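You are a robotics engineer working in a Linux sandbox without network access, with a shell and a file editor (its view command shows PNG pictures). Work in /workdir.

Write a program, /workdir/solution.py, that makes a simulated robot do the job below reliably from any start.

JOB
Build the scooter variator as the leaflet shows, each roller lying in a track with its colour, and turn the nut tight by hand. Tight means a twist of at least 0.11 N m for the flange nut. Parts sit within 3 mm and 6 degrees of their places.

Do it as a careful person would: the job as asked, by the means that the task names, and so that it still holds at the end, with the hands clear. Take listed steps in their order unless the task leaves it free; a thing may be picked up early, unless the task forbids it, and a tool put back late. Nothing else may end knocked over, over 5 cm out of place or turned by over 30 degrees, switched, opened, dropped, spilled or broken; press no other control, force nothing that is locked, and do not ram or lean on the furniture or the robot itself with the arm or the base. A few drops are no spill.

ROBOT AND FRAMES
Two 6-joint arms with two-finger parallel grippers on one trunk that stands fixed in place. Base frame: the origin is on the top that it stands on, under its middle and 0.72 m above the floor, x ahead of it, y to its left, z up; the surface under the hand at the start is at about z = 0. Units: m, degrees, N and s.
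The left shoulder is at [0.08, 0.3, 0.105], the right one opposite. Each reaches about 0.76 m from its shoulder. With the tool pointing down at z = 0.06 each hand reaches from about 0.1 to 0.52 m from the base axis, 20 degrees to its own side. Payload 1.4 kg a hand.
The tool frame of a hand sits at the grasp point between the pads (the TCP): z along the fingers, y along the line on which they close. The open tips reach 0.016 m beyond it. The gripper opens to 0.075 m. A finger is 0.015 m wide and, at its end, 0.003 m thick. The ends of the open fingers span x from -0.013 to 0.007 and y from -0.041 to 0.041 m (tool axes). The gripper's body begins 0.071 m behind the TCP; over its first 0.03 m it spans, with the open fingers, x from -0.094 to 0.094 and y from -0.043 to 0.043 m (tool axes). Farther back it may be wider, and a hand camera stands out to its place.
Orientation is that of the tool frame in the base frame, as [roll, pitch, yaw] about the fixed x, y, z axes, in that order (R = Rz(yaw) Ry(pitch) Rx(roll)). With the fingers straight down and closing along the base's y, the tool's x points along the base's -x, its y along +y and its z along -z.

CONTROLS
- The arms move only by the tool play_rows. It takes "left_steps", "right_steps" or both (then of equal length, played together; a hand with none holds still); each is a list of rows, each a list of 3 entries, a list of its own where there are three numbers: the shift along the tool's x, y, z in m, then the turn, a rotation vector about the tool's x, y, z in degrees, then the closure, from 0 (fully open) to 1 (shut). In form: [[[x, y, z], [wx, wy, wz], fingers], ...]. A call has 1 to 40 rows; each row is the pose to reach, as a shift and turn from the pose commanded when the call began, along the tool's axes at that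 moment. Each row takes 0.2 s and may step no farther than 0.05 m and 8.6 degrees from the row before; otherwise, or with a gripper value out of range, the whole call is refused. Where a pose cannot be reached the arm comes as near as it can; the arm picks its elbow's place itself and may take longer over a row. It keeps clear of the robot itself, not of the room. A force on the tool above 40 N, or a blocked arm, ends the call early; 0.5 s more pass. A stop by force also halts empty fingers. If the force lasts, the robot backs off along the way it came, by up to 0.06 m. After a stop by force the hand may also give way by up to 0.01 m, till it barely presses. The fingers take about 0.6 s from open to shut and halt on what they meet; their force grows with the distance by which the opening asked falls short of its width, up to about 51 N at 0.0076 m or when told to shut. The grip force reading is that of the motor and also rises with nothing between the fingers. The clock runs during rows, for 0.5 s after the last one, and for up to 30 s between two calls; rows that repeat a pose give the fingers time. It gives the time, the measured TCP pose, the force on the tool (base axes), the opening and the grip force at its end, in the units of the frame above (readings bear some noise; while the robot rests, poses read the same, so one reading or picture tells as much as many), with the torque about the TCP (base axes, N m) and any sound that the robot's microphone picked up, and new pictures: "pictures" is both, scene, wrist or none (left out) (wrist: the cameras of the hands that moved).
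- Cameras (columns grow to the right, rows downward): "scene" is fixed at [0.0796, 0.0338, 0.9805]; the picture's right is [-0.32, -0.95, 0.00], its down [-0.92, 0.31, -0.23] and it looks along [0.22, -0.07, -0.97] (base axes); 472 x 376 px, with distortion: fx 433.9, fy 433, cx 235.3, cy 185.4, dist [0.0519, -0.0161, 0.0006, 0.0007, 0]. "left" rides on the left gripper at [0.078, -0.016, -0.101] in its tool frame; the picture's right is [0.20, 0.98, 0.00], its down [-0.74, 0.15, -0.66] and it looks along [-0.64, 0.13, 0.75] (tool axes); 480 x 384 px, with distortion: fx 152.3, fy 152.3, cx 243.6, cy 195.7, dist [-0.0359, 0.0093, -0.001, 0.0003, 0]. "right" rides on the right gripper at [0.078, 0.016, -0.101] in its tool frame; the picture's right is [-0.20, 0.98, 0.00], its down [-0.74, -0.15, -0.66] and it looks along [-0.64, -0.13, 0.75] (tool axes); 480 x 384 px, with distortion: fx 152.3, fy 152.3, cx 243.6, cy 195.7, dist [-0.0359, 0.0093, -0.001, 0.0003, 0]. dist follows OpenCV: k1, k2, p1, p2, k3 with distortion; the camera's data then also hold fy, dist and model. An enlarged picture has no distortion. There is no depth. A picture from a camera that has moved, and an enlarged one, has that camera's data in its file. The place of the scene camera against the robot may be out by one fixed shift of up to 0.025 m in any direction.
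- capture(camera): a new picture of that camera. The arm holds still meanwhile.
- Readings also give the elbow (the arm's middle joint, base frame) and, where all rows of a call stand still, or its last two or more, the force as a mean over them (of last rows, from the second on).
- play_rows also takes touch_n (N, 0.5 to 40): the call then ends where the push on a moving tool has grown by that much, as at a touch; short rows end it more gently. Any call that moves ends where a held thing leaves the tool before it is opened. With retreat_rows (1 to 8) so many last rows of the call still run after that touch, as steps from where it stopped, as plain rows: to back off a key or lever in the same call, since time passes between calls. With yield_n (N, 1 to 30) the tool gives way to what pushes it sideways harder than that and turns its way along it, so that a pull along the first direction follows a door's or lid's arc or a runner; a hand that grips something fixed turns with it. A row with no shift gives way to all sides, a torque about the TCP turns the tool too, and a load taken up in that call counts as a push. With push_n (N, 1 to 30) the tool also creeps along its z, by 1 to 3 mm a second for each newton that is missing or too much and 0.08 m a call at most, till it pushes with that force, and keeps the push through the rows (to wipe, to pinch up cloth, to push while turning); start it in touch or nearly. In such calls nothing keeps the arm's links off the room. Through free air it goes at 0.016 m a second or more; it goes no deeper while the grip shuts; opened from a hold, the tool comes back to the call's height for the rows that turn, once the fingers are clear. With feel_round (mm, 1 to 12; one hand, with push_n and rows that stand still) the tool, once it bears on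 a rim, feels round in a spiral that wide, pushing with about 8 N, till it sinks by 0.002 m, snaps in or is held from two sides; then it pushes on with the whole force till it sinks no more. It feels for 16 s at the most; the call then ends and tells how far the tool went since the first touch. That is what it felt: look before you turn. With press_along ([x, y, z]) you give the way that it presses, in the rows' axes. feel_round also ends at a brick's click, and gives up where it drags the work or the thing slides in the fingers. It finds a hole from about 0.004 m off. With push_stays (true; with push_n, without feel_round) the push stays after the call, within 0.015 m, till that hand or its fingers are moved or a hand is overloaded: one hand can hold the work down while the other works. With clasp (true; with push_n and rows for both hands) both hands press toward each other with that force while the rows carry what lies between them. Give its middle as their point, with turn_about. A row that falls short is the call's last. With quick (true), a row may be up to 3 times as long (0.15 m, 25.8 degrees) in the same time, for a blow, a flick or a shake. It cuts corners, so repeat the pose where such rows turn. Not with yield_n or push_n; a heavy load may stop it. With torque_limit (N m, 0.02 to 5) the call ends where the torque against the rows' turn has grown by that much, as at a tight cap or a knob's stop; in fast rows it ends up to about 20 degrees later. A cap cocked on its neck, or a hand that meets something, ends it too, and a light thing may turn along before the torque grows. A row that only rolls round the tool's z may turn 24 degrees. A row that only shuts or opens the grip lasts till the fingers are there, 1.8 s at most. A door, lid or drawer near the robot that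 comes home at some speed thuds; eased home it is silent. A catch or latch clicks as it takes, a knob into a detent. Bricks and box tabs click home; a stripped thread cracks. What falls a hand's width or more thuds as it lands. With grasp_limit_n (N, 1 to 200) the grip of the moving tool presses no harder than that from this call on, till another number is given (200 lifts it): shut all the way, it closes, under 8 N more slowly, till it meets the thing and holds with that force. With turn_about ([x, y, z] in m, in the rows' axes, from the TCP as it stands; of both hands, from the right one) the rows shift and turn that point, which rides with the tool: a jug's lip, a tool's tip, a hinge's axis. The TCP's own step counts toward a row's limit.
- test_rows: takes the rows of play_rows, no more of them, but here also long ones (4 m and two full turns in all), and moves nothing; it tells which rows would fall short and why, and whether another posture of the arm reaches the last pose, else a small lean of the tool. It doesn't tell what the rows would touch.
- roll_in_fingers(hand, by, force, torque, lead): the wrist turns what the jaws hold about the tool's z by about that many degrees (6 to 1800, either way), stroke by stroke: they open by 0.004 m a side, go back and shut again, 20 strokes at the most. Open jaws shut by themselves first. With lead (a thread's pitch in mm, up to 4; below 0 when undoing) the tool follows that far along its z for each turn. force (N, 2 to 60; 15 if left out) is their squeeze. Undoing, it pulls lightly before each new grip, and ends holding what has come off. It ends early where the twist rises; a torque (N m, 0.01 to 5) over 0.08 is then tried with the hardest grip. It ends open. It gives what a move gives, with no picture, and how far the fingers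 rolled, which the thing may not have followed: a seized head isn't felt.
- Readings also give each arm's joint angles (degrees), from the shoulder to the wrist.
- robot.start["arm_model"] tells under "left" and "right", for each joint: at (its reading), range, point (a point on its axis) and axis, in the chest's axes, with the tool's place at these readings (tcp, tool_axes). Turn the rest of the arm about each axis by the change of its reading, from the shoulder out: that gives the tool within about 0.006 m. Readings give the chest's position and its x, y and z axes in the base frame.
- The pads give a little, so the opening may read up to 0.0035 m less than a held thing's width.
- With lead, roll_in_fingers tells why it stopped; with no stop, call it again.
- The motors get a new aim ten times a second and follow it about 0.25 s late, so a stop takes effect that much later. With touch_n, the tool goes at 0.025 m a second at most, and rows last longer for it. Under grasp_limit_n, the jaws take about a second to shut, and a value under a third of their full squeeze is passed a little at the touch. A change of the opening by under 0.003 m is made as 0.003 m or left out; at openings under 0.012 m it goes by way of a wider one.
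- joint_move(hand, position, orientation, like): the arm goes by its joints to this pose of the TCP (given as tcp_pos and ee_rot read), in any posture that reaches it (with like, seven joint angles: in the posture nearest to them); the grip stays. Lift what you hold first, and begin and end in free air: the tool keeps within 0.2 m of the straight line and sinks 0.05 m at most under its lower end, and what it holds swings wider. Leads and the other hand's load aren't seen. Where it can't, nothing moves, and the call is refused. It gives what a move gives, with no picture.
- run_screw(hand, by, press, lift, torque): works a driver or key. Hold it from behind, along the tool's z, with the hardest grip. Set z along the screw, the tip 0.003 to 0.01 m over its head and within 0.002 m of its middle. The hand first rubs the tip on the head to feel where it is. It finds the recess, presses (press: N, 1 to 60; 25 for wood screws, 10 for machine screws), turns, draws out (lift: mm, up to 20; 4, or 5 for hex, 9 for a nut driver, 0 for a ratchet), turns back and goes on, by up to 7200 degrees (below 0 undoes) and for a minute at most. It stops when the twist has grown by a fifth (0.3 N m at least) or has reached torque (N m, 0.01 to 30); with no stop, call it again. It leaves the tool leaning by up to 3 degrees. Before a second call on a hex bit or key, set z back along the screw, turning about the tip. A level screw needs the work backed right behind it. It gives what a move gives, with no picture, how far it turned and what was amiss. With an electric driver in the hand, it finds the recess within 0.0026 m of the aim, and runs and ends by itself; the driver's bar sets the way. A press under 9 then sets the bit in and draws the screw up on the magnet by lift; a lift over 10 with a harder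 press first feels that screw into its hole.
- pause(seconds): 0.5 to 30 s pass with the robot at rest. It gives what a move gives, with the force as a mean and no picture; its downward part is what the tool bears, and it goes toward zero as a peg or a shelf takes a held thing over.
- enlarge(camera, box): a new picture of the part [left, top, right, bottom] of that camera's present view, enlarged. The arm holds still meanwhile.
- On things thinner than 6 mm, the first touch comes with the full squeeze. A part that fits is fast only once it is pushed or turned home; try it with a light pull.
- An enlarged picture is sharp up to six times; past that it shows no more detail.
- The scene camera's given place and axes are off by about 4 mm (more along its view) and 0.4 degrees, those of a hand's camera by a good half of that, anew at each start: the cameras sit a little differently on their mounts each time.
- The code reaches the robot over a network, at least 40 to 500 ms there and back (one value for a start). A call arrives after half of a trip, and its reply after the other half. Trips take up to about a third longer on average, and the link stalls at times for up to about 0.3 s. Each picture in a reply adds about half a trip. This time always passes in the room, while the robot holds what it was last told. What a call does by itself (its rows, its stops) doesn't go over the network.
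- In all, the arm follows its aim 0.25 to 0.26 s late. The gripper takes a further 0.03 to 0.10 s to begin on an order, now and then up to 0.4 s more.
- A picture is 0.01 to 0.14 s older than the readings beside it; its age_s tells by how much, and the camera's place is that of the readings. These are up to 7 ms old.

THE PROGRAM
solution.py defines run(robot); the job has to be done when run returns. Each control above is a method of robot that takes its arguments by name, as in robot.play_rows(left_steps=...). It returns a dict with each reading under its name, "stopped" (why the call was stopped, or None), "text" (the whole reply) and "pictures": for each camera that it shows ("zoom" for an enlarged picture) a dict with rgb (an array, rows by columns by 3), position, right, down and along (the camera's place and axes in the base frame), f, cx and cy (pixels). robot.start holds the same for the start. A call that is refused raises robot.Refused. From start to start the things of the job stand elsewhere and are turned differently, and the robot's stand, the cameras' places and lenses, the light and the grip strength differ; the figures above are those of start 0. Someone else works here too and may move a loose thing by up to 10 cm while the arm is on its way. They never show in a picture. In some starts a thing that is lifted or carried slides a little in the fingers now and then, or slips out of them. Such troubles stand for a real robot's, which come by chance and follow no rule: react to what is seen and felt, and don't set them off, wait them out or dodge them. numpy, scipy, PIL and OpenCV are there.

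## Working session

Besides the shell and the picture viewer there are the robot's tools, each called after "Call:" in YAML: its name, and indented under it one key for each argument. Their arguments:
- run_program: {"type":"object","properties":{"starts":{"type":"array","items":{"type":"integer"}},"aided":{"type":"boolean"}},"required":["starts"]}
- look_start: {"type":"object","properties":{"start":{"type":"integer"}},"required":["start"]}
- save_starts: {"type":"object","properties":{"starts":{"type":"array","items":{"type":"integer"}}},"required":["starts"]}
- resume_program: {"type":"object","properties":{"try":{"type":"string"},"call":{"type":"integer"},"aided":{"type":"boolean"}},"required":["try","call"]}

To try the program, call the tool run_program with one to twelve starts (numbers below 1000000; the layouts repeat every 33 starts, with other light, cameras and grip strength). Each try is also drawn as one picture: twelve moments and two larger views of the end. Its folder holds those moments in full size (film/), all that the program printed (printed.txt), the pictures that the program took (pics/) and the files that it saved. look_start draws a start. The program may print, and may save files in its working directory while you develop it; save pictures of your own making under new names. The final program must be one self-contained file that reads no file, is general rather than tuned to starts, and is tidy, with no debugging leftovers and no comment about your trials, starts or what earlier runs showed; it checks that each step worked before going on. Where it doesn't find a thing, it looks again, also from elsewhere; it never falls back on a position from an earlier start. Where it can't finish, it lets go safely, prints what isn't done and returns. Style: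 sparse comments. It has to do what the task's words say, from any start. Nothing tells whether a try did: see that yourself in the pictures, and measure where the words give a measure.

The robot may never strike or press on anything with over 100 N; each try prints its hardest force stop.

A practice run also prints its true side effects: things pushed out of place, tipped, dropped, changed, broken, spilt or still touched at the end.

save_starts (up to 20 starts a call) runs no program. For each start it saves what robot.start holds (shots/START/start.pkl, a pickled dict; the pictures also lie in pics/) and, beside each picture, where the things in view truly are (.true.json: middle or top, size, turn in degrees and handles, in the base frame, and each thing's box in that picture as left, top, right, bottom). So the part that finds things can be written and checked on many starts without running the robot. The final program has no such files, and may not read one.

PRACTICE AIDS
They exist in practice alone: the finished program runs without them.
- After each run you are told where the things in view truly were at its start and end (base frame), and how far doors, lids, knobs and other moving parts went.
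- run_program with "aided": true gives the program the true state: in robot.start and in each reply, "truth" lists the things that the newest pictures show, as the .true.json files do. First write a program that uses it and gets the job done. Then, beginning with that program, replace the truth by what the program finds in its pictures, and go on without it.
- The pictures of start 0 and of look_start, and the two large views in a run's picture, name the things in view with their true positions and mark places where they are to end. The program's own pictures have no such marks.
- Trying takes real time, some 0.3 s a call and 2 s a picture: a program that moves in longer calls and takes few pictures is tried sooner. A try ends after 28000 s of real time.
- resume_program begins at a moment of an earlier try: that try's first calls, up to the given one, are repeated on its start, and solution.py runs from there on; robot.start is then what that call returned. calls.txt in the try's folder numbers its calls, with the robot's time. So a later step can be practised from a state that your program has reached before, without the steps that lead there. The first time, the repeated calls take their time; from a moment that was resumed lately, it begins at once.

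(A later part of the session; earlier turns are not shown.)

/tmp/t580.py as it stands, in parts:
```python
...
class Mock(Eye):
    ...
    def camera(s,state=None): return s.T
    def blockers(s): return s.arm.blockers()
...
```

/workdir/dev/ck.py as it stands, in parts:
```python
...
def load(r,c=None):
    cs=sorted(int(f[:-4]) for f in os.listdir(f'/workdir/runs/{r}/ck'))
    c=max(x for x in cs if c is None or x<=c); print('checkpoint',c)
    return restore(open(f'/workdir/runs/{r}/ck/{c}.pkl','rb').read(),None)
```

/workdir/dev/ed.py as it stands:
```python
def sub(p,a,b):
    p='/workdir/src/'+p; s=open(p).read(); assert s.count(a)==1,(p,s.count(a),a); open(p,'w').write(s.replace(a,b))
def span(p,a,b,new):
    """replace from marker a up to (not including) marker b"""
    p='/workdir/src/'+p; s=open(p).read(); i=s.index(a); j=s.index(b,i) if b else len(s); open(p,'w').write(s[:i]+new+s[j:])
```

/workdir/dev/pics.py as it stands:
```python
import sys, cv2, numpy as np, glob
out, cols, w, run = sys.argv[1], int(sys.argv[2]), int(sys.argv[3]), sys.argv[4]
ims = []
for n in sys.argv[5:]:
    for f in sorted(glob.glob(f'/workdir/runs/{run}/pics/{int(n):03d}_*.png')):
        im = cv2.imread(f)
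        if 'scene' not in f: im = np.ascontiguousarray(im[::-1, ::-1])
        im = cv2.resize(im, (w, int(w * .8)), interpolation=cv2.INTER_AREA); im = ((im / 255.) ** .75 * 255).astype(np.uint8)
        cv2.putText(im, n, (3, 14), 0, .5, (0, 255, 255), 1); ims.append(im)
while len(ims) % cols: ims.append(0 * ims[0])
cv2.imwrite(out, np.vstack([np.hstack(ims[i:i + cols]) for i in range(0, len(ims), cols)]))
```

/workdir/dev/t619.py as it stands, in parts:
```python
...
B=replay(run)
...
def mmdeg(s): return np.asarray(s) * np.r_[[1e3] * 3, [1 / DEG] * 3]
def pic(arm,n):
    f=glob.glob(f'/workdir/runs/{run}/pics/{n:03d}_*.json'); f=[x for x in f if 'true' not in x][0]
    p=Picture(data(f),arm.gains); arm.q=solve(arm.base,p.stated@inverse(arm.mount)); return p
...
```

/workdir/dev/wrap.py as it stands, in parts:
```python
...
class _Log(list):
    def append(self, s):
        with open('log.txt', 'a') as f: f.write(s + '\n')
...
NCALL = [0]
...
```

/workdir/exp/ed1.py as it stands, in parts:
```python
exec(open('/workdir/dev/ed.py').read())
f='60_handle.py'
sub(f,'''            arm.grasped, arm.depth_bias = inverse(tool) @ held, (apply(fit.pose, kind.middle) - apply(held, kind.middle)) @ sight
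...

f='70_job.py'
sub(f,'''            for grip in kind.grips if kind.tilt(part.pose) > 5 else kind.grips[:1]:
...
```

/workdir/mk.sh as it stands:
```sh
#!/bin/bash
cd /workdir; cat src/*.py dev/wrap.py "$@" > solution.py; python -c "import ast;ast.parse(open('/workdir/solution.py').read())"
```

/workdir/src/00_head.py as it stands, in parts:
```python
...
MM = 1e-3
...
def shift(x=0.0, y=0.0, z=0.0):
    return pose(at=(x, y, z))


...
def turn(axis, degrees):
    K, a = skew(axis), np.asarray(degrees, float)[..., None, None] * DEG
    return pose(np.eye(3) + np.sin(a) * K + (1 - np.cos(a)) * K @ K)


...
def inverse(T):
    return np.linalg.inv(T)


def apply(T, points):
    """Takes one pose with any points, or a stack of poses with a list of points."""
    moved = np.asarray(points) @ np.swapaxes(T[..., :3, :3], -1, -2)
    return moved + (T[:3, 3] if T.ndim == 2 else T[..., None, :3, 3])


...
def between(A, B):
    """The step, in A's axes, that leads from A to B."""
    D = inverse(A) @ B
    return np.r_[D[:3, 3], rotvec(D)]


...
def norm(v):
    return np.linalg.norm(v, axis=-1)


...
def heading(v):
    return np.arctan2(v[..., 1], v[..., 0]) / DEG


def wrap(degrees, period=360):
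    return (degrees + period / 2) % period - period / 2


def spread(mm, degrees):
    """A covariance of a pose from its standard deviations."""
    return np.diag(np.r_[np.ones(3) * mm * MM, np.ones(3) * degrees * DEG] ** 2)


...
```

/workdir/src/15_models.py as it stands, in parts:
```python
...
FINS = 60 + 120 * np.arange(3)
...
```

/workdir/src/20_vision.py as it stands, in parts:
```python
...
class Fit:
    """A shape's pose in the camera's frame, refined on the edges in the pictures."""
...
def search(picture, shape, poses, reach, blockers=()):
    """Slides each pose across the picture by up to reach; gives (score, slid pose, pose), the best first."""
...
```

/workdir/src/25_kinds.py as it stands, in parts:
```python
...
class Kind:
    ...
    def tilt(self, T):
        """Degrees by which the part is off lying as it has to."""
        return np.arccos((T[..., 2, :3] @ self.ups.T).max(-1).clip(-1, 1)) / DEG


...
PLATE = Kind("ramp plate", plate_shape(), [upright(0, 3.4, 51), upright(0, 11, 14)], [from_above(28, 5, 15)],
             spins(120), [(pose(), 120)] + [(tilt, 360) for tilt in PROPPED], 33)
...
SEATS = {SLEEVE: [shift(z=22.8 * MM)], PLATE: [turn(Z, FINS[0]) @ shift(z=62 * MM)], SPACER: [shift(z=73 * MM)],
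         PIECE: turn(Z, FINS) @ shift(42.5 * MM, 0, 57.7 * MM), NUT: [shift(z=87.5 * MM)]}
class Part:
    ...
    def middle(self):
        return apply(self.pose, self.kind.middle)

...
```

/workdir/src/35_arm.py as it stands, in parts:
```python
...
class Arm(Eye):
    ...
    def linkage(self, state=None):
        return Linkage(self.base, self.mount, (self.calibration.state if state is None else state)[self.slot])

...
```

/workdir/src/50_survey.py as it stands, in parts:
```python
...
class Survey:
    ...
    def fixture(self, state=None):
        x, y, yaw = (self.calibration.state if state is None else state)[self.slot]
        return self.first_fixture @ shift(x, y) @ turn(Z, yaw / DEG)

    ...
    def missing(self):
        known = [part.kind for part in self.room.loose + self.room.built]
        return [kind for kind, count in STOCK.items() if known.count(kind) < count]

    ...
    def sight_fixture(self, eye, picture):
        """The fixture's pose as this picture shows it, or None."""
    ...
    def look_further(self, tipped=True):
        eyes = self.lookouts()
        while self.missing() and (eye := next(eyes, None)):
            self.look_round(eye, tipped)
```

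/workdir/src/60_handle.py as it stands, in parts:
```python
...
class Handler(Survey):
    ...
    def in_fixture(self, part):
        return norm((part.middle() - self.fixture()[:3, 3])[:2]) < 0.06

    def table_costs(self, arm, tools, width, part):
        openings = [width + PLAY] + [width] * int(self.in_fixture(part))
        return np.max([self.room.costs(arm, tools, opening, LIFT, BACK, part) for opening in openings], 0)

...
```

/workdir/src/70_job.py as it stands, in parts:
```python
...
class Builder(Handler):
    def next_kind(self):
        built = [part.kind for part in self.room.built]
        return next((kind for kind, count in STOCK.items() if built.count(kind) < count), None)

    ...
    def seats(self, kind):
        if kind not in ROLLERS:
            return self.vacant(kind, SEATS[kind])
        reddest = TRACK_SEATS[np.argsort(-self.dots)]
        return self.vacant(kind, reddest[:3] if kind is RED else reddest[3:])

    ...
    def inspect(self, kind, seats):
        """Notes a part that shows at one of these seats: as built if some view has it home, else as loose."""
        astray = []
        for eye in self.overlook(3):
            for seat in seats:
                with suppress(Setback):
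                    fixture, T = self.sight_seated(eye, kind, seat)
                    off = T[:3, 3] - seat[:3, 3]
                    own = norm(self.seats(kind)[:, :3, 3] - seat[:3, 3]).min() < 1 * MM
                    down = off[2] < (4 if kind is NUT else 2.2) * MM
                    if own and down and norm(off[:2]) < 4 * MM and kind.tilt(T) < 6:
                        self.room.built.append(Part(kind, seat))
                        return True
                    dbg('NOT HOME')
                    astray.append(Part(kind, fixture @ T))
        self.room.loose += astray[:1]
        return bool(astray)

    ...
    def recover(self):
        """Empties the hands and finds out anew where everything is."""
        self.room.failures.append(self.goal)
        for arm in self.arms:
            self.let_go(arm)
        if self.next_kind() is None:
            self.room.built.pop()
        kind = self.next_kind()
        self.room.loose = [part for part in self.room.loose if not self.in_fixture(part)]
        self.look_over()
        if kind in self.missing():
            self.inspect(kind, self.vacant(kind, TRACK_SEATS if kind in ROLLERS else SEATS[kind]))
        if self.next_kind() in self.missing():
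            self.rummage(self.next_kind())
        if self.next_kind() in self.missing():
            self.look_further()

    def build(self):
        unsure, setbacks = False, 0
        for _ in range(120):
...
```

View /workdir/view/z.png

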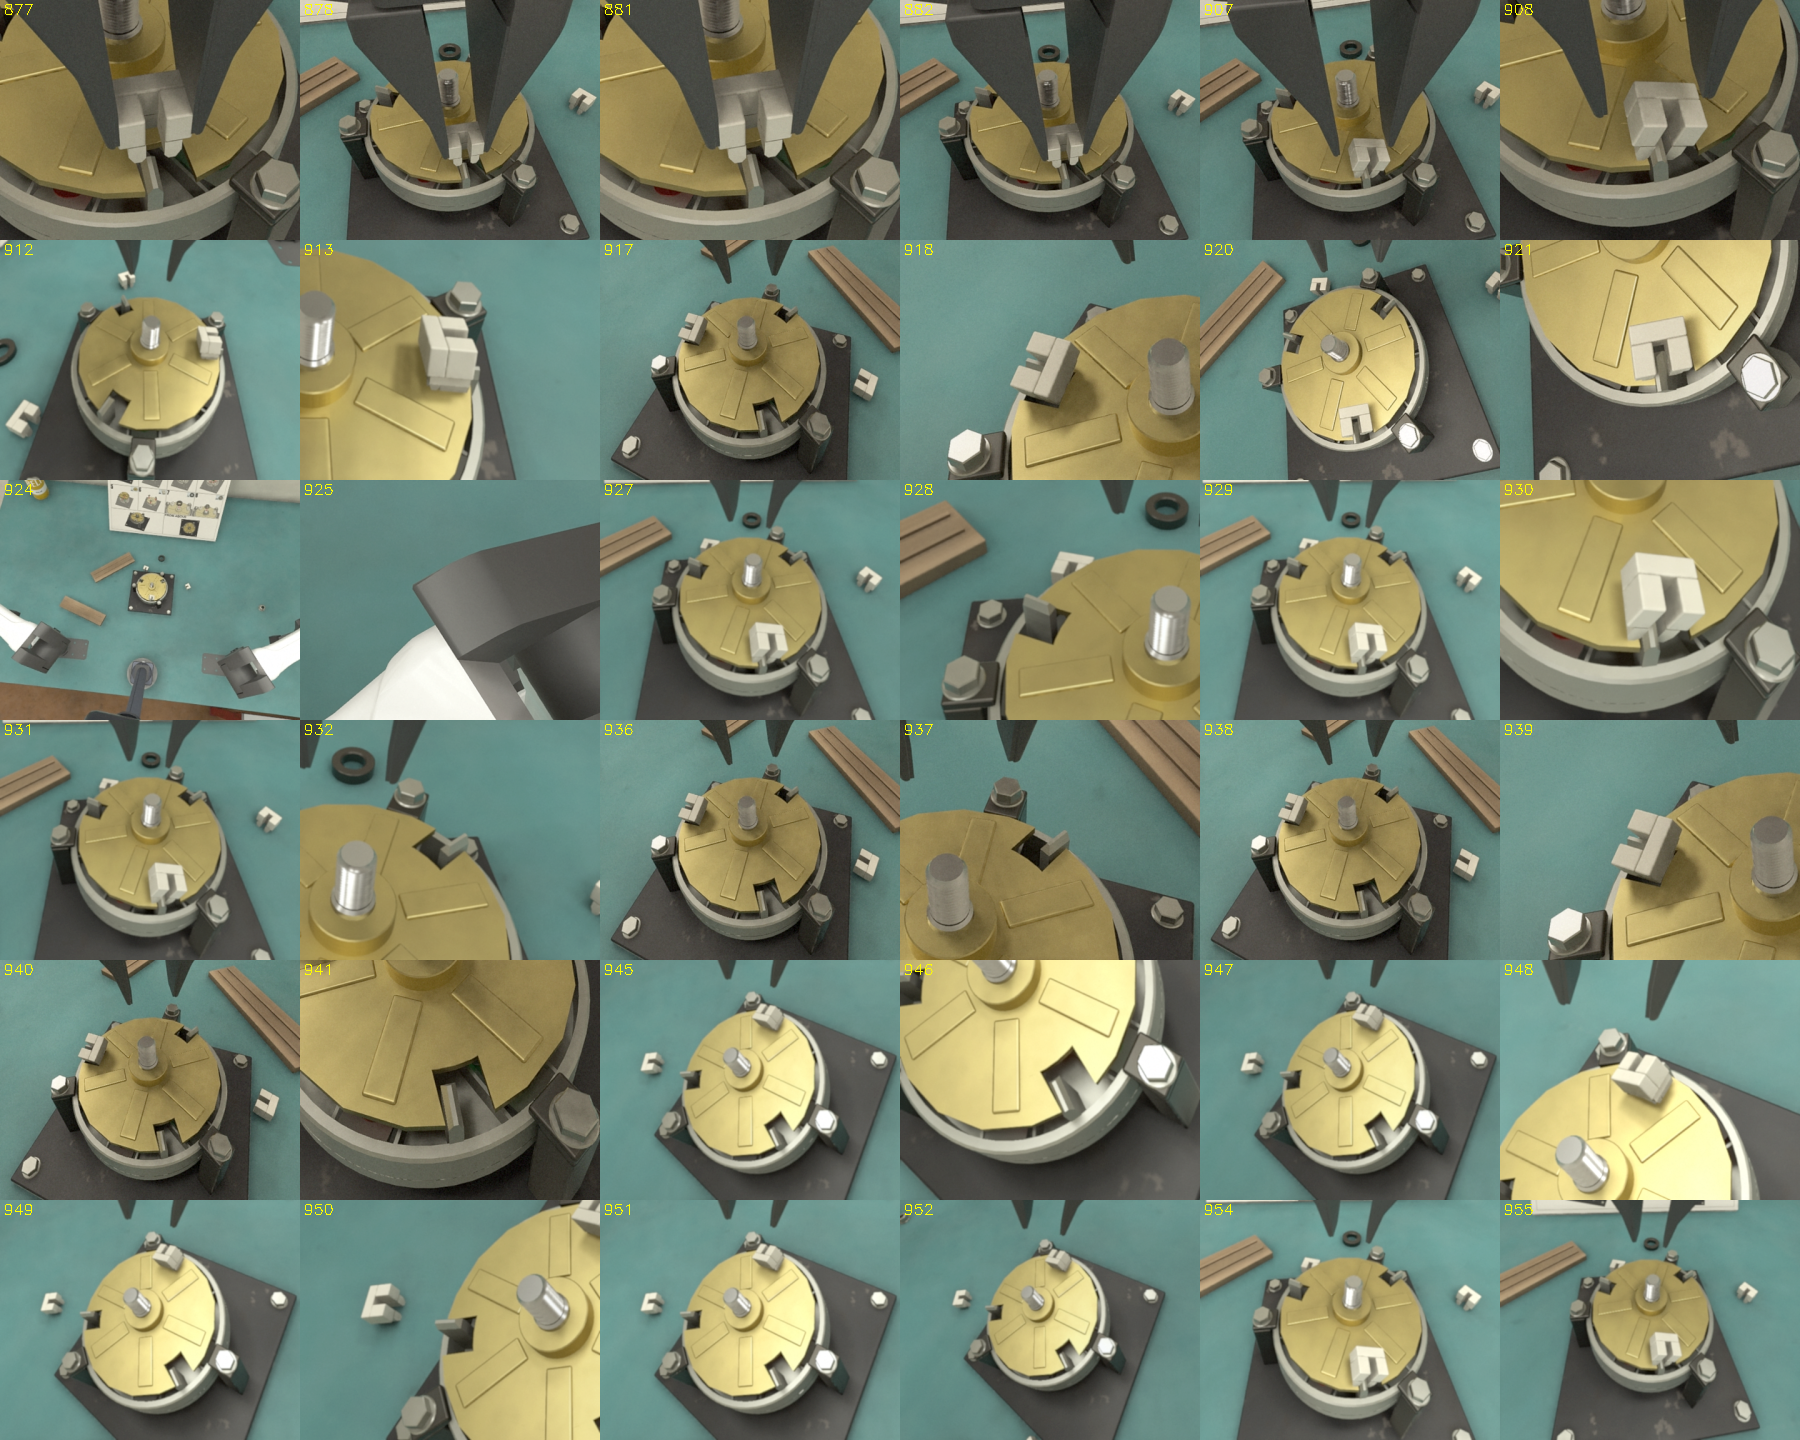

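```bash
cd /workdir && L=$(ls runs/076_start619/pics | grep png | cut -d_ -f1 | sort -n | awk '$1+0>=5290' | tr '\n' ' '); echo $L; python dev/pics.py view/z.png 8 230 076_start619 $(echo $L | tr ' ' '\n' | awk 'NR%3==1' | head -56)
```

```text
5291 5292 5302 5303 5306 5307 5311 5312 5328 5341 5344 5347 5349 5358 5360 5362 5363 5371 5384 5387 5390 5392 5402 5404 5406 5407 5412 5413 5416 5417 5429 5430 5437 5438 5441 5442 5454 5455 5461 5462 5465 5466 5480 5481 5503 5504 5510 5511 5528 5529 5531 5532 5536 5537 5541 5542 5545 5548 5550 5561 5563 5565 5579 5582 5584 5593 5595 5597 5598 5607 5608 5618 5619 5623 5624 5632 5633 5647 5648 5652 5653 5660 5661 5664 5665 5675 5676 5682 5683 5691 5692 5698 5699 5702 5703 5706 5707 5714 5715 5732 5733 5751 5752 5770 5771 5793 5806 5809 5812 5814 5823 5825 5827 5828 5831 5832 5856 5857 5860
```

View /workdir/view/z.png

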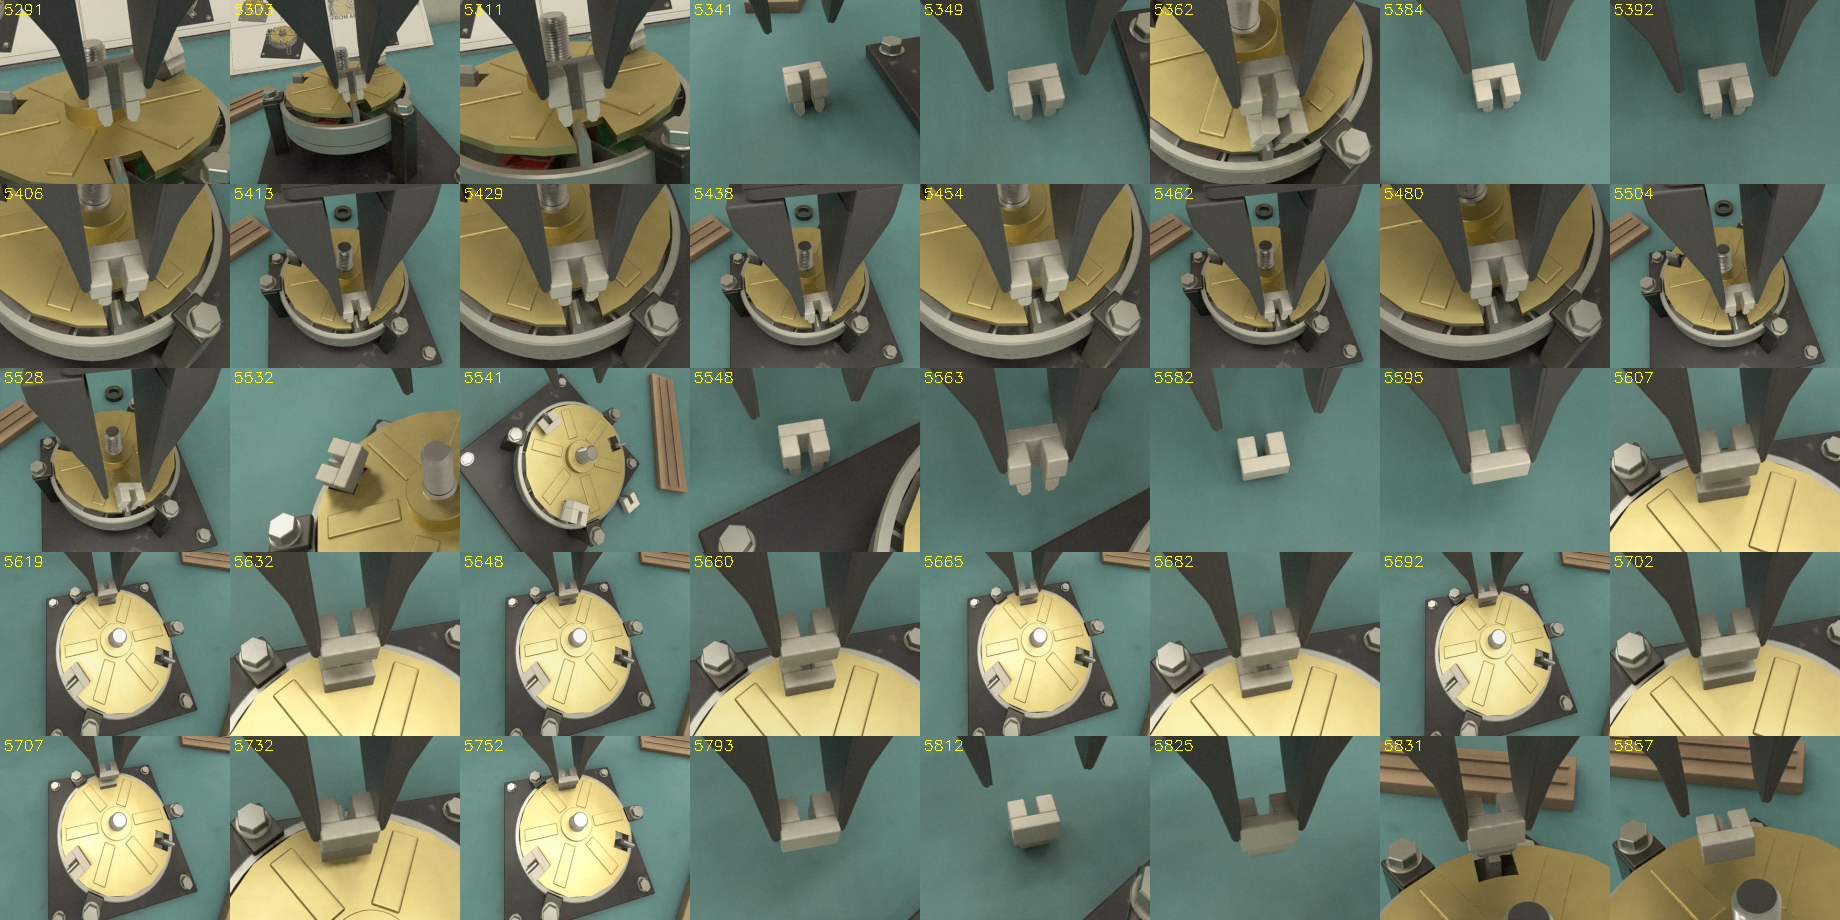

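```bash
cd /workdir && cat >> dev/t619.py <<'E'
arm=B.arms[1]
for nl,nf in (474,475),(484,485),(514,513):
    arm.opening=.027 if nl<500 else .033; arm.load=None
    p=pic(arm,nf); seen=inverse(arm.camera())@B.fixture()
    tool=inverse(arm.linkage().mount)
    if nl<500:
        q=pic(arm,nl)
        starts=[seen@shift(z=z)@turn(Z,60) for z in np.arange(.09,.13,.004)]
        fits=[Fit([q],PLATE.shape,T,T,spread(5,6),arm.blockers(),8) for _,T,_ in search(q,PLATE.shape,starts,.012,arm.blockers())[:5]]
        f=max(fits,key=lambda f:f.merit); arm.load=Part(PLATE,inverse(tool)@f.pose)
    p=pic(arm,nf); fx=B.sight_fixture(arm,p)
    print(nl,'q',arm.q.round(2),'tool yaw in fixture %.2f'%heading((inverse(fx)@arm.tool())[:3,1]))
    if arm.load: print('   share %.2f'%f.share,'plate in fixture',mmdeg(between(fx@SEATS[PLATE][0],arm.tool()@arm.load.pose)))
E
python dev/t619.py | tail -6; grep -h "aim ramp" runs/07[01]*/log.txt runs/06[5-9]*/log.txt 2>/dev/null | tail -40
```

```text
seated ramp plate 0.88 347 [ 0.07  0.24 -0.27  0.07 -0.26  2.35] [-0.17  0.18 61.73] tilt 0.3
474 q [  59.7    18.97   -7.9    75.43   -2.02 -102.91] tool yaw in fixture -104.50
   share 0.81 plate in fixture [-1.85  1.19 37.65  0.49  1.23  0.17]
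484 q [  59.55   18.96   -7.32   74.4    -1.94 -102.84] tool yaw in fixture -104.60
   share 0.83 plate in fixture [ 0.07  0.41 35.63  0.36  0.74  0.07]
514 q [  60.15   17.26   -2.65   69.83   -1.   -102.24] tool yaw in fixture -104.68
aim ramp plate [ 1.79  1.91 -0.54] [-1.24 -0.75  3.04] [  67.   37.  -33.   83.    9. -109.]
aim ramp plate [ 1.27 -0.7   1.36] [-0.77  0.17 -0.09] [  67.   36.  -31.   82.    9. -112.]
aim ramp plate [ 0.07 -0.55  0.26] [-0.82 -0.28 -0.1 ] [  67.   37.  -32.   83.    8. -113.]
```

```bash
cd /workdir && A=$(ls runs/076_start619/pics | grep png | cut -d_ -f1 | sort -n); L=""; for s in 960 1231 1433 3882 3950 4003 4195; do L="$L $(echo "$A" | awk -v s=$s '$1+0>=s' | head -8 | tr '\n' ' ')"; done; python dev/pics.py view/z.png 8 230 076_start619 $L
```

```text
(no output)
```

View /workdir/view/z.png

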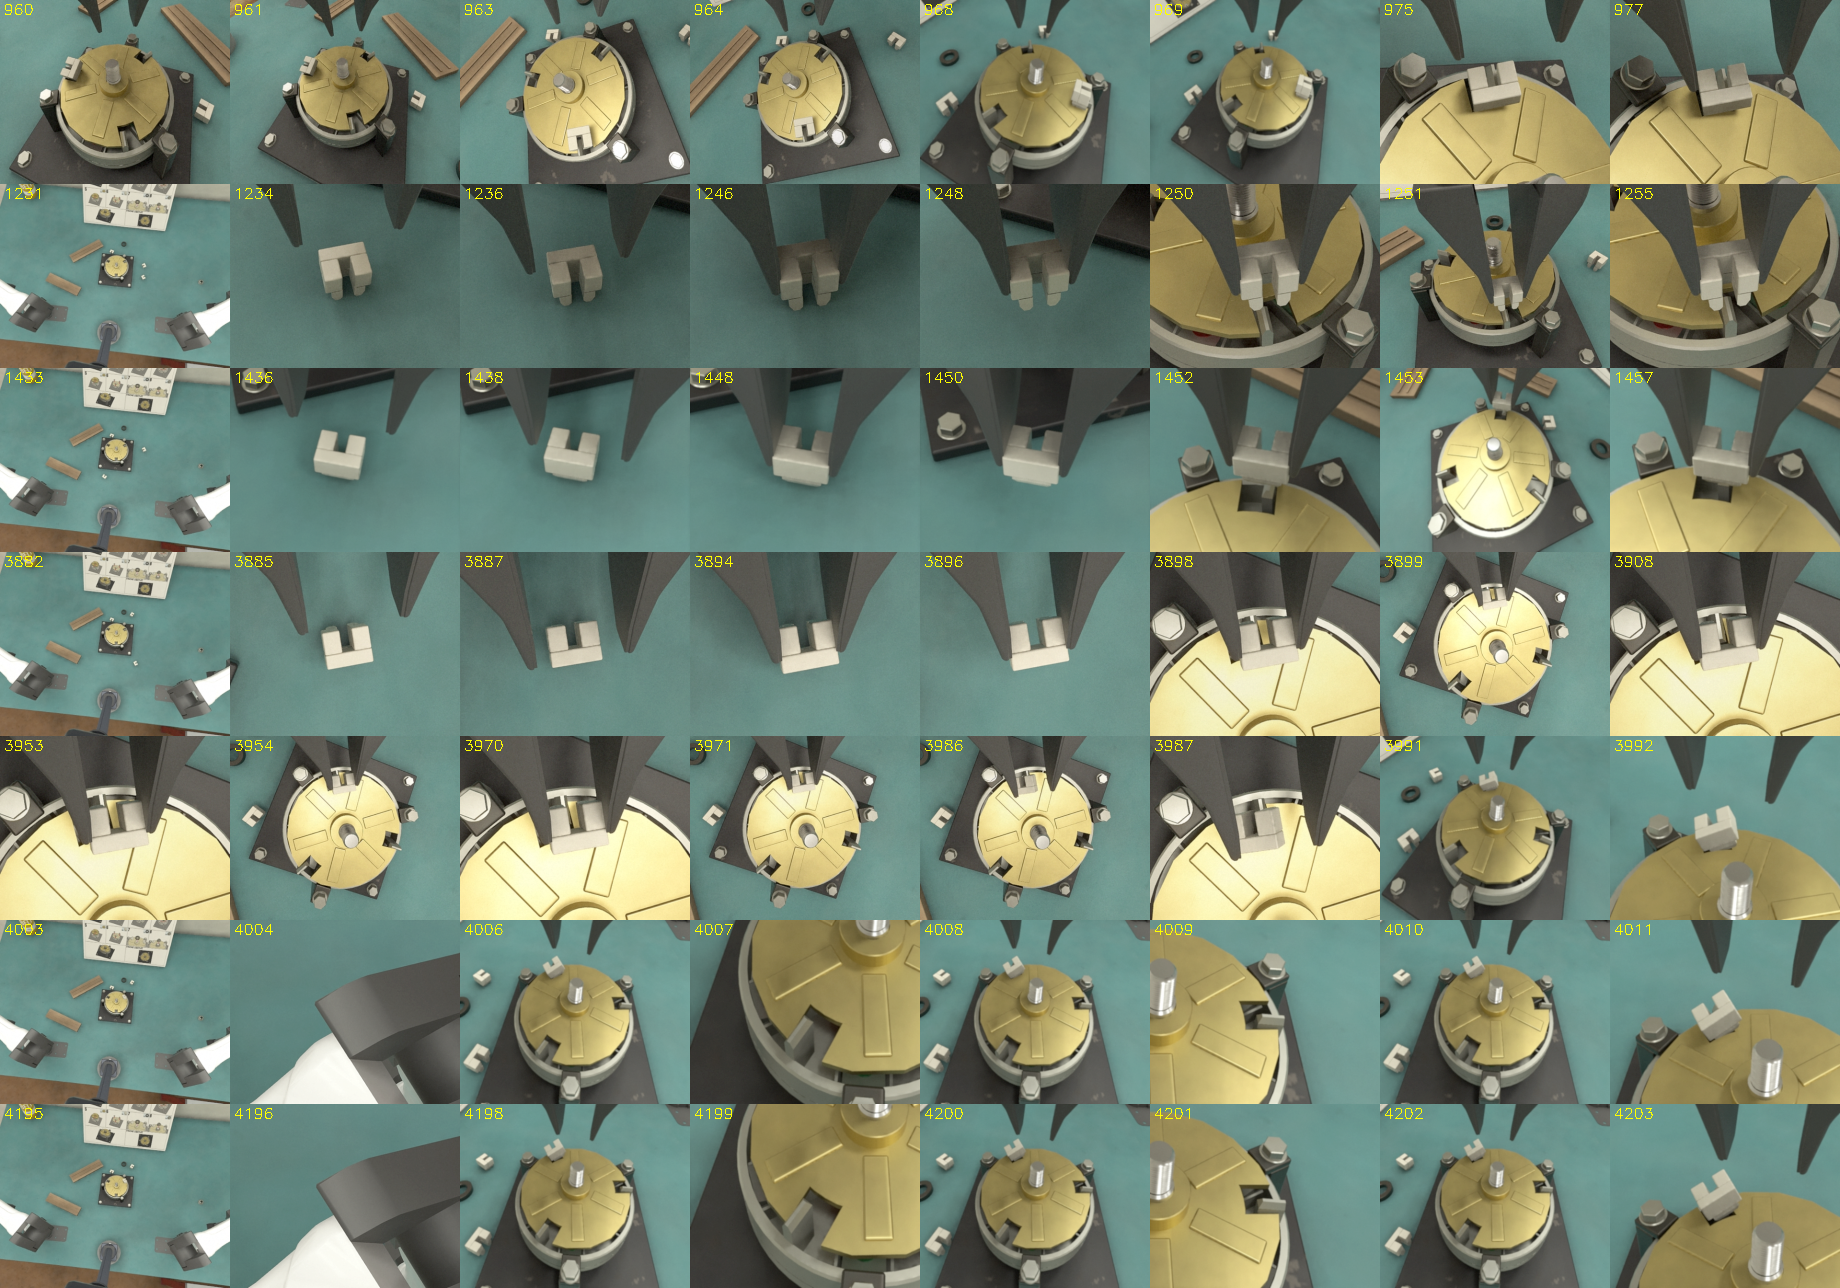

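```bash
cd /workdir && grep -n "def wrap" -A3 src/*.py && ls exp && python - <<'E'
exec(open('/workdir/dev/ed.py').read())
sub('70_job.py','''                    if own and down and norm(off[:2]) < 4 * MM and kind.tilt(T) < 6:
''','''                    # The slide pieces only go in where the plate's notches are centred on the fins.
                    square = kind is not PLATE or abs(wrap(heading(T[:3, 0]) - FINS[0], 120)) < 1.4
                    if own and down and square and norm(off[:2]) < 4 * MM and kind.tilt(T) < 6:
''')
sub('70_job.py','''        self.room.loose = [part for part in self.room.loose if not self.in_fixture(part)]
''','''        self.room.loose = [part for part in self.room.loose if not self.over_base(part)]
''')
sub('70_job.py','''        if self.next_kind() in self.missing():
            self.look_further()

''','''        if self.next_kind() in self.missing():
            self.look_further()
        elif self.room.built and self.room.built[-1].kind is PLATE and not any(map(self.in_fixture, self.room.loose)):
            self.room.built.pop()
            self.inspect(PLATE, SEATS[PLATE])

''')
sub('60_handle.py','''    def table_costs(self''','''    def over_base(self, part):
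        return np.abs(apply(inverse(self.fixture()), part.middle())[:2]).max() < 0.08

    def table_costs(self''')
E
sed -n '/def recover/,/def build/p' src/70_job.py; cat exp/$(ls -t exp | head -1); sed -n '/def costs/,/^    def [a-z_]*(self, arm, q/p' src/40_room.py | head -60
```

```text
src/00_head.py:89:def wrap(degrees, period=360):
src/00_head.py-90-    return (degrees + period / 2) % period - period / 2
src/00_head.py-91-
src/00_head.py-92-
a1.py
a2.py
a3.py
begin_only.py
can.py
cast.py
d1.py
d2.py
drop.py
drop1.py
drop2.py
e1.py
e2.py
e3.py
e4.py
e5.py
e6.py
e7.py
e8.py
ed1.py
feas.py
fixtures.pkl
idn.py
k1.py
lay.py
n1.py
n2.py
nb1.py
ov.py
piece.py
reach.py
rum.py
sc.pkl
sc.py
sc2.py
sc3.py
sc4.py
sc5.py
st.py
tr.py
tr2.py
tr3.py
x_cross.py
    def recover(self):
        """Empties the hands and finds out anew where everything is."""
        self.room.failures.append(self.goal)
        for arm in self.arms:
            self.let_go(arm)
        if self.next_kind() is None:
            self.room.built.pop()
        kind = self.next_kind()
        self.room.loose = [part for part in self.room.loose if not self.over_base(part)]
        self.look_over()
        if kind in self.missing():
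            self.inspect(kind, self.vacant(kind, TRACK_SEATS if kind in ROLLERS else SEATS[kind]))
        if self.next_kind() in self.missing():
            self.rummage(self.next_kind())
        if self.next_kind() in self.missing():
            self.look_further()
        elif self.room.built and self.room.built[-1].kind is PLATE and not any(map(self.in_fixture, self.room.loose)):
            self.room.built.pop()
            self.inspect(PLATE, SEATS[PLATE])

    def build(self):

# development only: the survey alone; on odd-looking pictures the first round gets a wrong yaw
_find = Survey.find_fixture
ROUND = [0]
def _wrong(self):
    _find(self); ROUND[0] += 1
    if ROUND[0] == 1 and int(self.scene.robot.start['pictures']['scene']['rgb'].sum()) % 4 == 0:
        dbg('INJECTED'); print('wrong yaw injected'); self.first_fixture = self.first_fixture @ turn(Z, 90)
Survey.find_fixture = _wrong
def _stop(self):
    print('rounds', ROUND[0], 'dots', self.dots, 'fixture', self.fixture()[:2, 3] * 1e3, round(heading(self.fixture()[:3, 0]), 1), 'scene', self.scene_placed, 'missing', [k.name for k in self.missing()], 'calls', NCALL[0])
    print(*[f'{p.kind.name} {(p.middle()[:2] * 1e3).round()}' for p in self.room.loose], sep='; ')
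    raise Trouble('survey only')
Builder.build = _stop
    def costs(self, arm, tools, opening, rise, back=0.0, skip=None):
        """How awkward each tool pose is to reach from rise above and back along the fingers; infinite if impossible."""
        rounded = tools.reshape(-1, 16).round(4) + 0.0
        _, first, again = np.unique(rounded, axis=0, return_index=True, return_inverse=True)
        unique = flat(tools)[first]
        approach = np.array([unique, shift(z=rise / 2) @ unique, shift(z=rise) @ unique @ shift(z=-back)])
        q = arm.linkage().joints(approach)
        room = leeway(q).min(0)
        costs, free = np.full(len(unique), np.inf), (room > 0.6) & (lean(unique) < 55)
        if free.any():
            things, own = np.min([self.gaps(arm, level[free], opening, skip=skip, parked=True) for level in q], 0) / MM
            crowding = 4 / room[free] + 2 / (things.clip(-0.3) + 0.5) + (12 - own).clip(0) ** 2 / 24
            costs[free] = np.where((things > -0.3) & (own > -5), crowding, np.inf)
        for T in self.failures:
            likeness = (unique[:, :3, :3] * T[:3, :3]).sum((1, 2)) * (norm(unique[:, :2, 3] - T[:2, 3]) < 0.035)
            costs += 1.5 * (likeness > 2.85) + 3 * (likeness > 2.985)
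        return costs[again.ravel()].reshape(tools.shape[:-2]) + lean(tools) / 25
```

```bash
cd /workdir && cat > exp/turned.py <<'E'

# development only: the plate is seated turned, twice; the first time it goes unchecked
_line, _insert, _inspect = Builder.line_up, Builder.insert, Builder.inspect
SEATED, SKIP = [0], [1]
def _line2(self, arm, seat, bias):
    if arm.load.kind is PLATE and SEATED[0] < 2: seat = seat @ turn(Z, (3.2, -3)[SEATED[0]])
    return _line(self, arm, seat, bias)
def _insert2(self, arm):
    kind = arm.load.kind; seat = _insert(self, arm)
    if kind is PLATE: SEATED[0] += 1; print('plate seated', SEATED[0], 'call', NCALL[0])
    return seat
def _inspect2(self, kind, seats):
    if kind is PLATE and SKIP[0]:
        SKIP[0] = 0; self.room.built.append(Part(kind, seats[0])); return True
    return _inspect(self, kind, seats)
Builder.line_up, Builder.insert, Builder.inspect = _line2, _insert2, _inspect2
E
./mk.sh exp/turned.py
```

```text
(no output)
```

Call:
run_program:
  starts: [619,616,608,622]

```text
start 619: the program ran to its end; ended at 1880 s after 1329 calls; force stops 0; side effects: none; picture: runs/078_start619/film.png
truly, at the start (base frame, m): long steel sleeve middle [0.341, -0.223, 0.019], turned -172.0 degrees; red roller middle [0.216, 0.294, 0.019], turned 160.0 degrees; red roller middle [0.197, 0.242, 0.019], turned 160.0 degrees; red roller middle [0.179, 0.19, 0.019], turned 160.0 degrees; green roller middle [0.346, 0.202, 0.019], turned -143.0 degrees; green roller middle [0.379, 0.159, 0.019], turned -143.0 degrees; green roller middle [0.413, 0.115, 0.019], turned -143.0 degrees; notched ramp plate middle [0.448, -0.301, 0.006], turned -177.0 degrees; white slide piece middle [0.263, -0.332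, 0.009], turned 141.0 degrees; white slide piece middle [0.386, 0.032, 0.009], turned 163.0 degrees; white slide piece middle [0.273, -0.133, 0.009], turned -176.0 degrees; short black spacer middle [0.437, -0.023, 0.004], turned -122.0 degrees; flange nut middle [0.28, -0.405, 0.006], turned 2.0 degrees; grooved roller strip middle [0.379, 0.158, 0.006], turned -53.0 degrees; grooved roller strip middle [0.197, 0.242, 0.006], turned -110.0 degrees; belt spray can middle [0.675, 0.5, 0.095], turned -65.0 degrees
truly, at the end (base frame, m): red roller middle [0.274, 0.013, 0.053], turned -30.0 degrees; red roller middle [0.295, -0.024, 0.053], turned -89.0 degrees; red roller middle [0.317, 0.013, 0.053], turned -149.0 degrees; green roller middle [0.295, 0.025, 0.053], turned -90.0 degrees; green roller middle [0.274, -0.012, 0.053], turned -150.0 degrees; green roller middle [0.316, -0.013, 0.053], turned -30.0 degrees; notched ramp plate middle [0.295, 0.0, 0.068], turned -91.0 degrees; white slide piece middle [0.253, 0.0, 0.067], turned 180.0 degrees; white slide piece middle [0.316, 0.036, 0.067], turned 60.0 degrees; white slide piece middle [0.316, -0.036, 0.067], turned -61.0 degrees; short black spacer middle [0.295, 0.0, 0.078], turned -96.0 degrees; flange nut middle [0.295, 0.0, 0.088], turned 29.0 degrees; grooved roller strip middle [0.197, 0.242, 0.006], turned -110.0 degrees; grooved roller strip middle [0.379, 0.159, 0.006], turned -52.0 degrees
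plate seated 1 call 491
Setback: the slide piece doesn't go into its seat
plate seated 2 call 784
plate seated 3 call 850
The variator is built and its nut is tight.

start 616: the program ran to its end; ended at 2030 s after 1367 calls; force stops 0; side effects: none; picture: runs/078_start616/film.png
truly, at the start (base frame, m): long steel sleeve middle [-0.002, -0.154, 0.019], turned -170.0 degrees; red roller middle [0.226, 0.248, 0.019], turned -174.0 degrees; red roller middle [0.231, 0.194, 0.019], turned -174.0 degrees; red roller middle [0.237, 0.139, 0.019], turned -174.0 degrees; green roller middle [0.336, 0.265, 0.019], turned 166.0 degrees; green roller middle [0.322, 0.212, 0.019], turned 166.0 degrees; green roller middle [0.308, 0.159, 0.019], turned 166.0 degrees; notched ramp plate middle [0.289, -0.313, 0.006], turned 153.0 degrees; white slide piece middle [0.357, -0.033, 0.009], turned -71.0 degrees; white slide piece middle [0.334, 0.025, 0.009], turned -102.0 degrees; short black spacer middle [0.067, -0.101, 0.004], turned 2.0 degrees; flange nut middle [0.263, -0.121, 0.006], turned -158.0 degrees; grooved roller strip middle [0.322, 0.212, 0.006], turned -104.0 degrees; grooved roller strip middle [0.231, 0.194, 0.006], turned -84.0 degrees; belt spray can middle [0.575, 0.5, 0.095], turned -65.0 degrees; leaflet middle [0.486, 0.026, 0.133], turned -90.0 degrees
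truly, at the end (base frame, m): long steel sleeve middle [0.195, 0.0, 0.043], turned 176.0 degrees; red roller middle [0.195, -0.024, 0.053], turned -89.0 degrees; red roller middle [0.174, 0.012, 0.053], turned 151.0 degrees; red roller middle [0.217, 0.012, 0.053], turned 30.0 degrees; green roller middle [0.216, -0.012, 0.053], turned 150.0 degrees; green roller middle [0.175, -0.012, 0.053], turned -150.0 degrees; green roller middle [0.195, 0.024, 0.053], turned 89.0 degrees; notched ramp plate middle [0.195, 0.0, 0.068], turned -91.0 degrees; white slide piece middle [0.153, 0.0, 0.067], turned 179.0 degrees; white slide piece middle [0.216, 0.036, 0.067], turned 59.0 degrees; white slide piece middle [0.216, -0.036, 0.067], turned -60.0 degrees; short black spacer middle [0.195, 0.0, 0.078], turned 165.0 degrees; flange nut middle [0.195, 0.0, 0.088], turned -91.0 degrees; grooved roller strip middle [0.231, 0.194, 0.006], turned -84.0 degrees; grooved roller strip middle [0.322, 0.212, 0.006], turned -104.0 degrees
plate seated 1 call 521
Setback: the slide piece doesn't go into its seat
plate seated 2 call 803
plate seated 3 call 880
Setback: the slide piece is not where it was
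The variator is built and its nut is tight.

start 608: the program ran to its end; ended at 1521 s after 1185 calls; force stops 0; side effects: none; picture: runs/078_start608/film.png
truly, at the start (base frame, m): long steel sleeve middle [0.172, -0.179, 0.019], turned -80.0 degrees; red roller middle [0.188, 0.482, 0.019], turned 179.0 degrees; red roller middle [0.187, 0.427, 0.019], turned 179.0 degrees; red roller middle [0.186, 0.372, 0.019], turned 179.0 degrees; green roller middle [0.428, 0.497, 0.019], turned 169.0 degrees; green roller middle [0.417, 0.443, 0.019], turned 169.0 degrees; green roller middle [0.406, 0.389, 0.019], turned 169.0 degrees; notched ramp plate middle [0.393, -0.138, 0.006], turned 107.0 degrees; white slide piece middle [0.36, 0.318, 0.009], turned 67.0 degrees; white slide piece middle [0.187, 0.097, 0.009], turned 152.0 degrees; white slide piece middle [0.377, 0.081, 0.009], turned -180.0 degrees; short black spacer middle [0.498, 0.2, 0.004], turned -96.0 degrees; flange nut middle [0.366, 0.027, 0.006], turned -169.0 degrees; grooved roller strip middle [0.187, 0.427, 0.006], turned -91.0 degrees; grooved roller strip middle [0.417, 0.443, 0.006], turned -101.0 degrees
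truly, at the end (base frame, m): red roller middle [0.274, 0.212, 0.053], turned 151.0 degrees; red roller middle [0.295, 0.176, 0.053], turned -90.0 degrees; red roller middle [0.316, 0.212, 0.053], turned 28.0 degrees; green roller middle [0.315, 0.188, 0.053], turned -30.0 degrees; green roller middle [0.295, 0.224, 0.053], turned 90.0 degrees; green roller middle [0.273, 0.188, 0.053], turned -150.0 degrees; notched ramp plate middle [0.295, 0.2, 0.068], turned 149.0 degrees; white slide piece middle [0.316, 0.236, 0.067], turned 60.0 degrees; white slide piece middle [0.316, 0.163, 0.067], turned -60.0 degrees; white slide piece middle [0.253, 0.2, 0.067], turned 179.0 degrees; short black spacer middle [0.295, 0.2, 0.078], turned -126.0 degrees; flange nut middle [0.295, 0.2, 0.088], turned -86.0 degrees; grooved roller strip middle [0.187, 0.427, 0.006], turned -91.0 degrees; grooved roller strip middle [0.417, 0.443, 0.006], turned -101.0 degrees
plate seated 1 call 422
Setback: the slide piece doesn't show in its seat
Setback: the slide piece is out of reach
Setback: the slide piece is out of reach
Setback: the slide piece is not where it was
Setback: the slide piece is out of reach
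Setback: the slide piece is not where it was
Setback: the slide piece is out of reach
Setback: the slide piece is not where it was
The variator is built and its nut is tight.

start 622: the program ran to its end; ended at 1562 s after 1277 calls; force stops 0; side effects: none; picture: runs/078_start622/film.png
truly, at the start (base frame, m): long steel sleeve middle [0.481, -0.023, 0.019], turned -19.0 degrees; red roller middle [0.23, 0.185, 0.019], turned 151.0 degrees; red roller middle [0.204, 0.137, 0.019], turned 151.0 degrees; red roller middle [0.177, 0.089, 0.019], turned 151.0 degrees; green roller middle [0.351, 0.208, 0.019], turned -156.0 degrees; green roller middle [0.373, 0.158, 0.019], turned -156.0 degrees; green roller middle [0.395, 0.108, 0.019], turned -156.0 degrees; notched ramp plate middle [0.404, -0.385, 0.006], turned -152.0 degrees; white slide piece middle [0.446, -0.184, 0.009], turned -154.0 degrees; white slide piece middle [0.43, -0.281, 0.009], turned -125.0 degrees; short black spacer middle [0.154, -0.261, 0.004], turned -9.0 degrees; flange nut middle [0.13, -0.207, 0.006], turned -156.0 degrees; grooved roller strip middle [0.373, 0.158, 0.006], turned -66.0 degrees; grooved roller strip middle [0.204, 0.137, 0.006], turned -119.0 degrees; belt spray can middle [0.675, 0.4, 0.095], turned -65.0 degrees; leaflet middle [0.622, -0.077, 0.133], turned -93.0 degrees
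truly, at the end (base frame, m): long steel sleeve middle [0.295, -0.1, 0.043], turned 116.0 degrees; red roller middle [0.316, -0.088, 0.053], turned 32.0 degrees; red roller middle [0.295, -0.124, 0.053], turned -90.0 degrees; red roller middle [0.274, -0.087, 0.053], turned 149.0 degrees; green roller middle [0.295, -0.076, 0.053], turned -90.0 degrees; green roller middle [0.274, -0.112, 0.053], turned -150.0 degrees; green roller middle [0.317, -0.112, 0.053], turned -30.0 degrees; notched ramp plate middle [0.295, -0.1, 0.068], turned -90.0 degrees; white slide piece middle [0.316, -0.064, 0.067], turned 60.0 degrees; white slide piece middle [0.316, -0.136, 0.067], turned -61.0 degrees; white slide piece middle [0.253, -0.1, 0.067], turned -180.0 degrees; short black spacer middle [0.295, -0.1, 0.078], turned -55.0 degrees; flange nut middle [0.295, -0.1, 0.088], turned 149.0 degrees; grooved roller strip middle [0.204, 0.137, 0.006], turned -119.0 degrees; grooved roller strip middle [0.373, 0.158, 0.006], turned -66.0 degrees
plate seated 1 call 468
Setback: the slide piece doesn't go into its seat
plate seated 2 call 741
plate seated 3 call 819
The variator is built and its nut is tight.
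```

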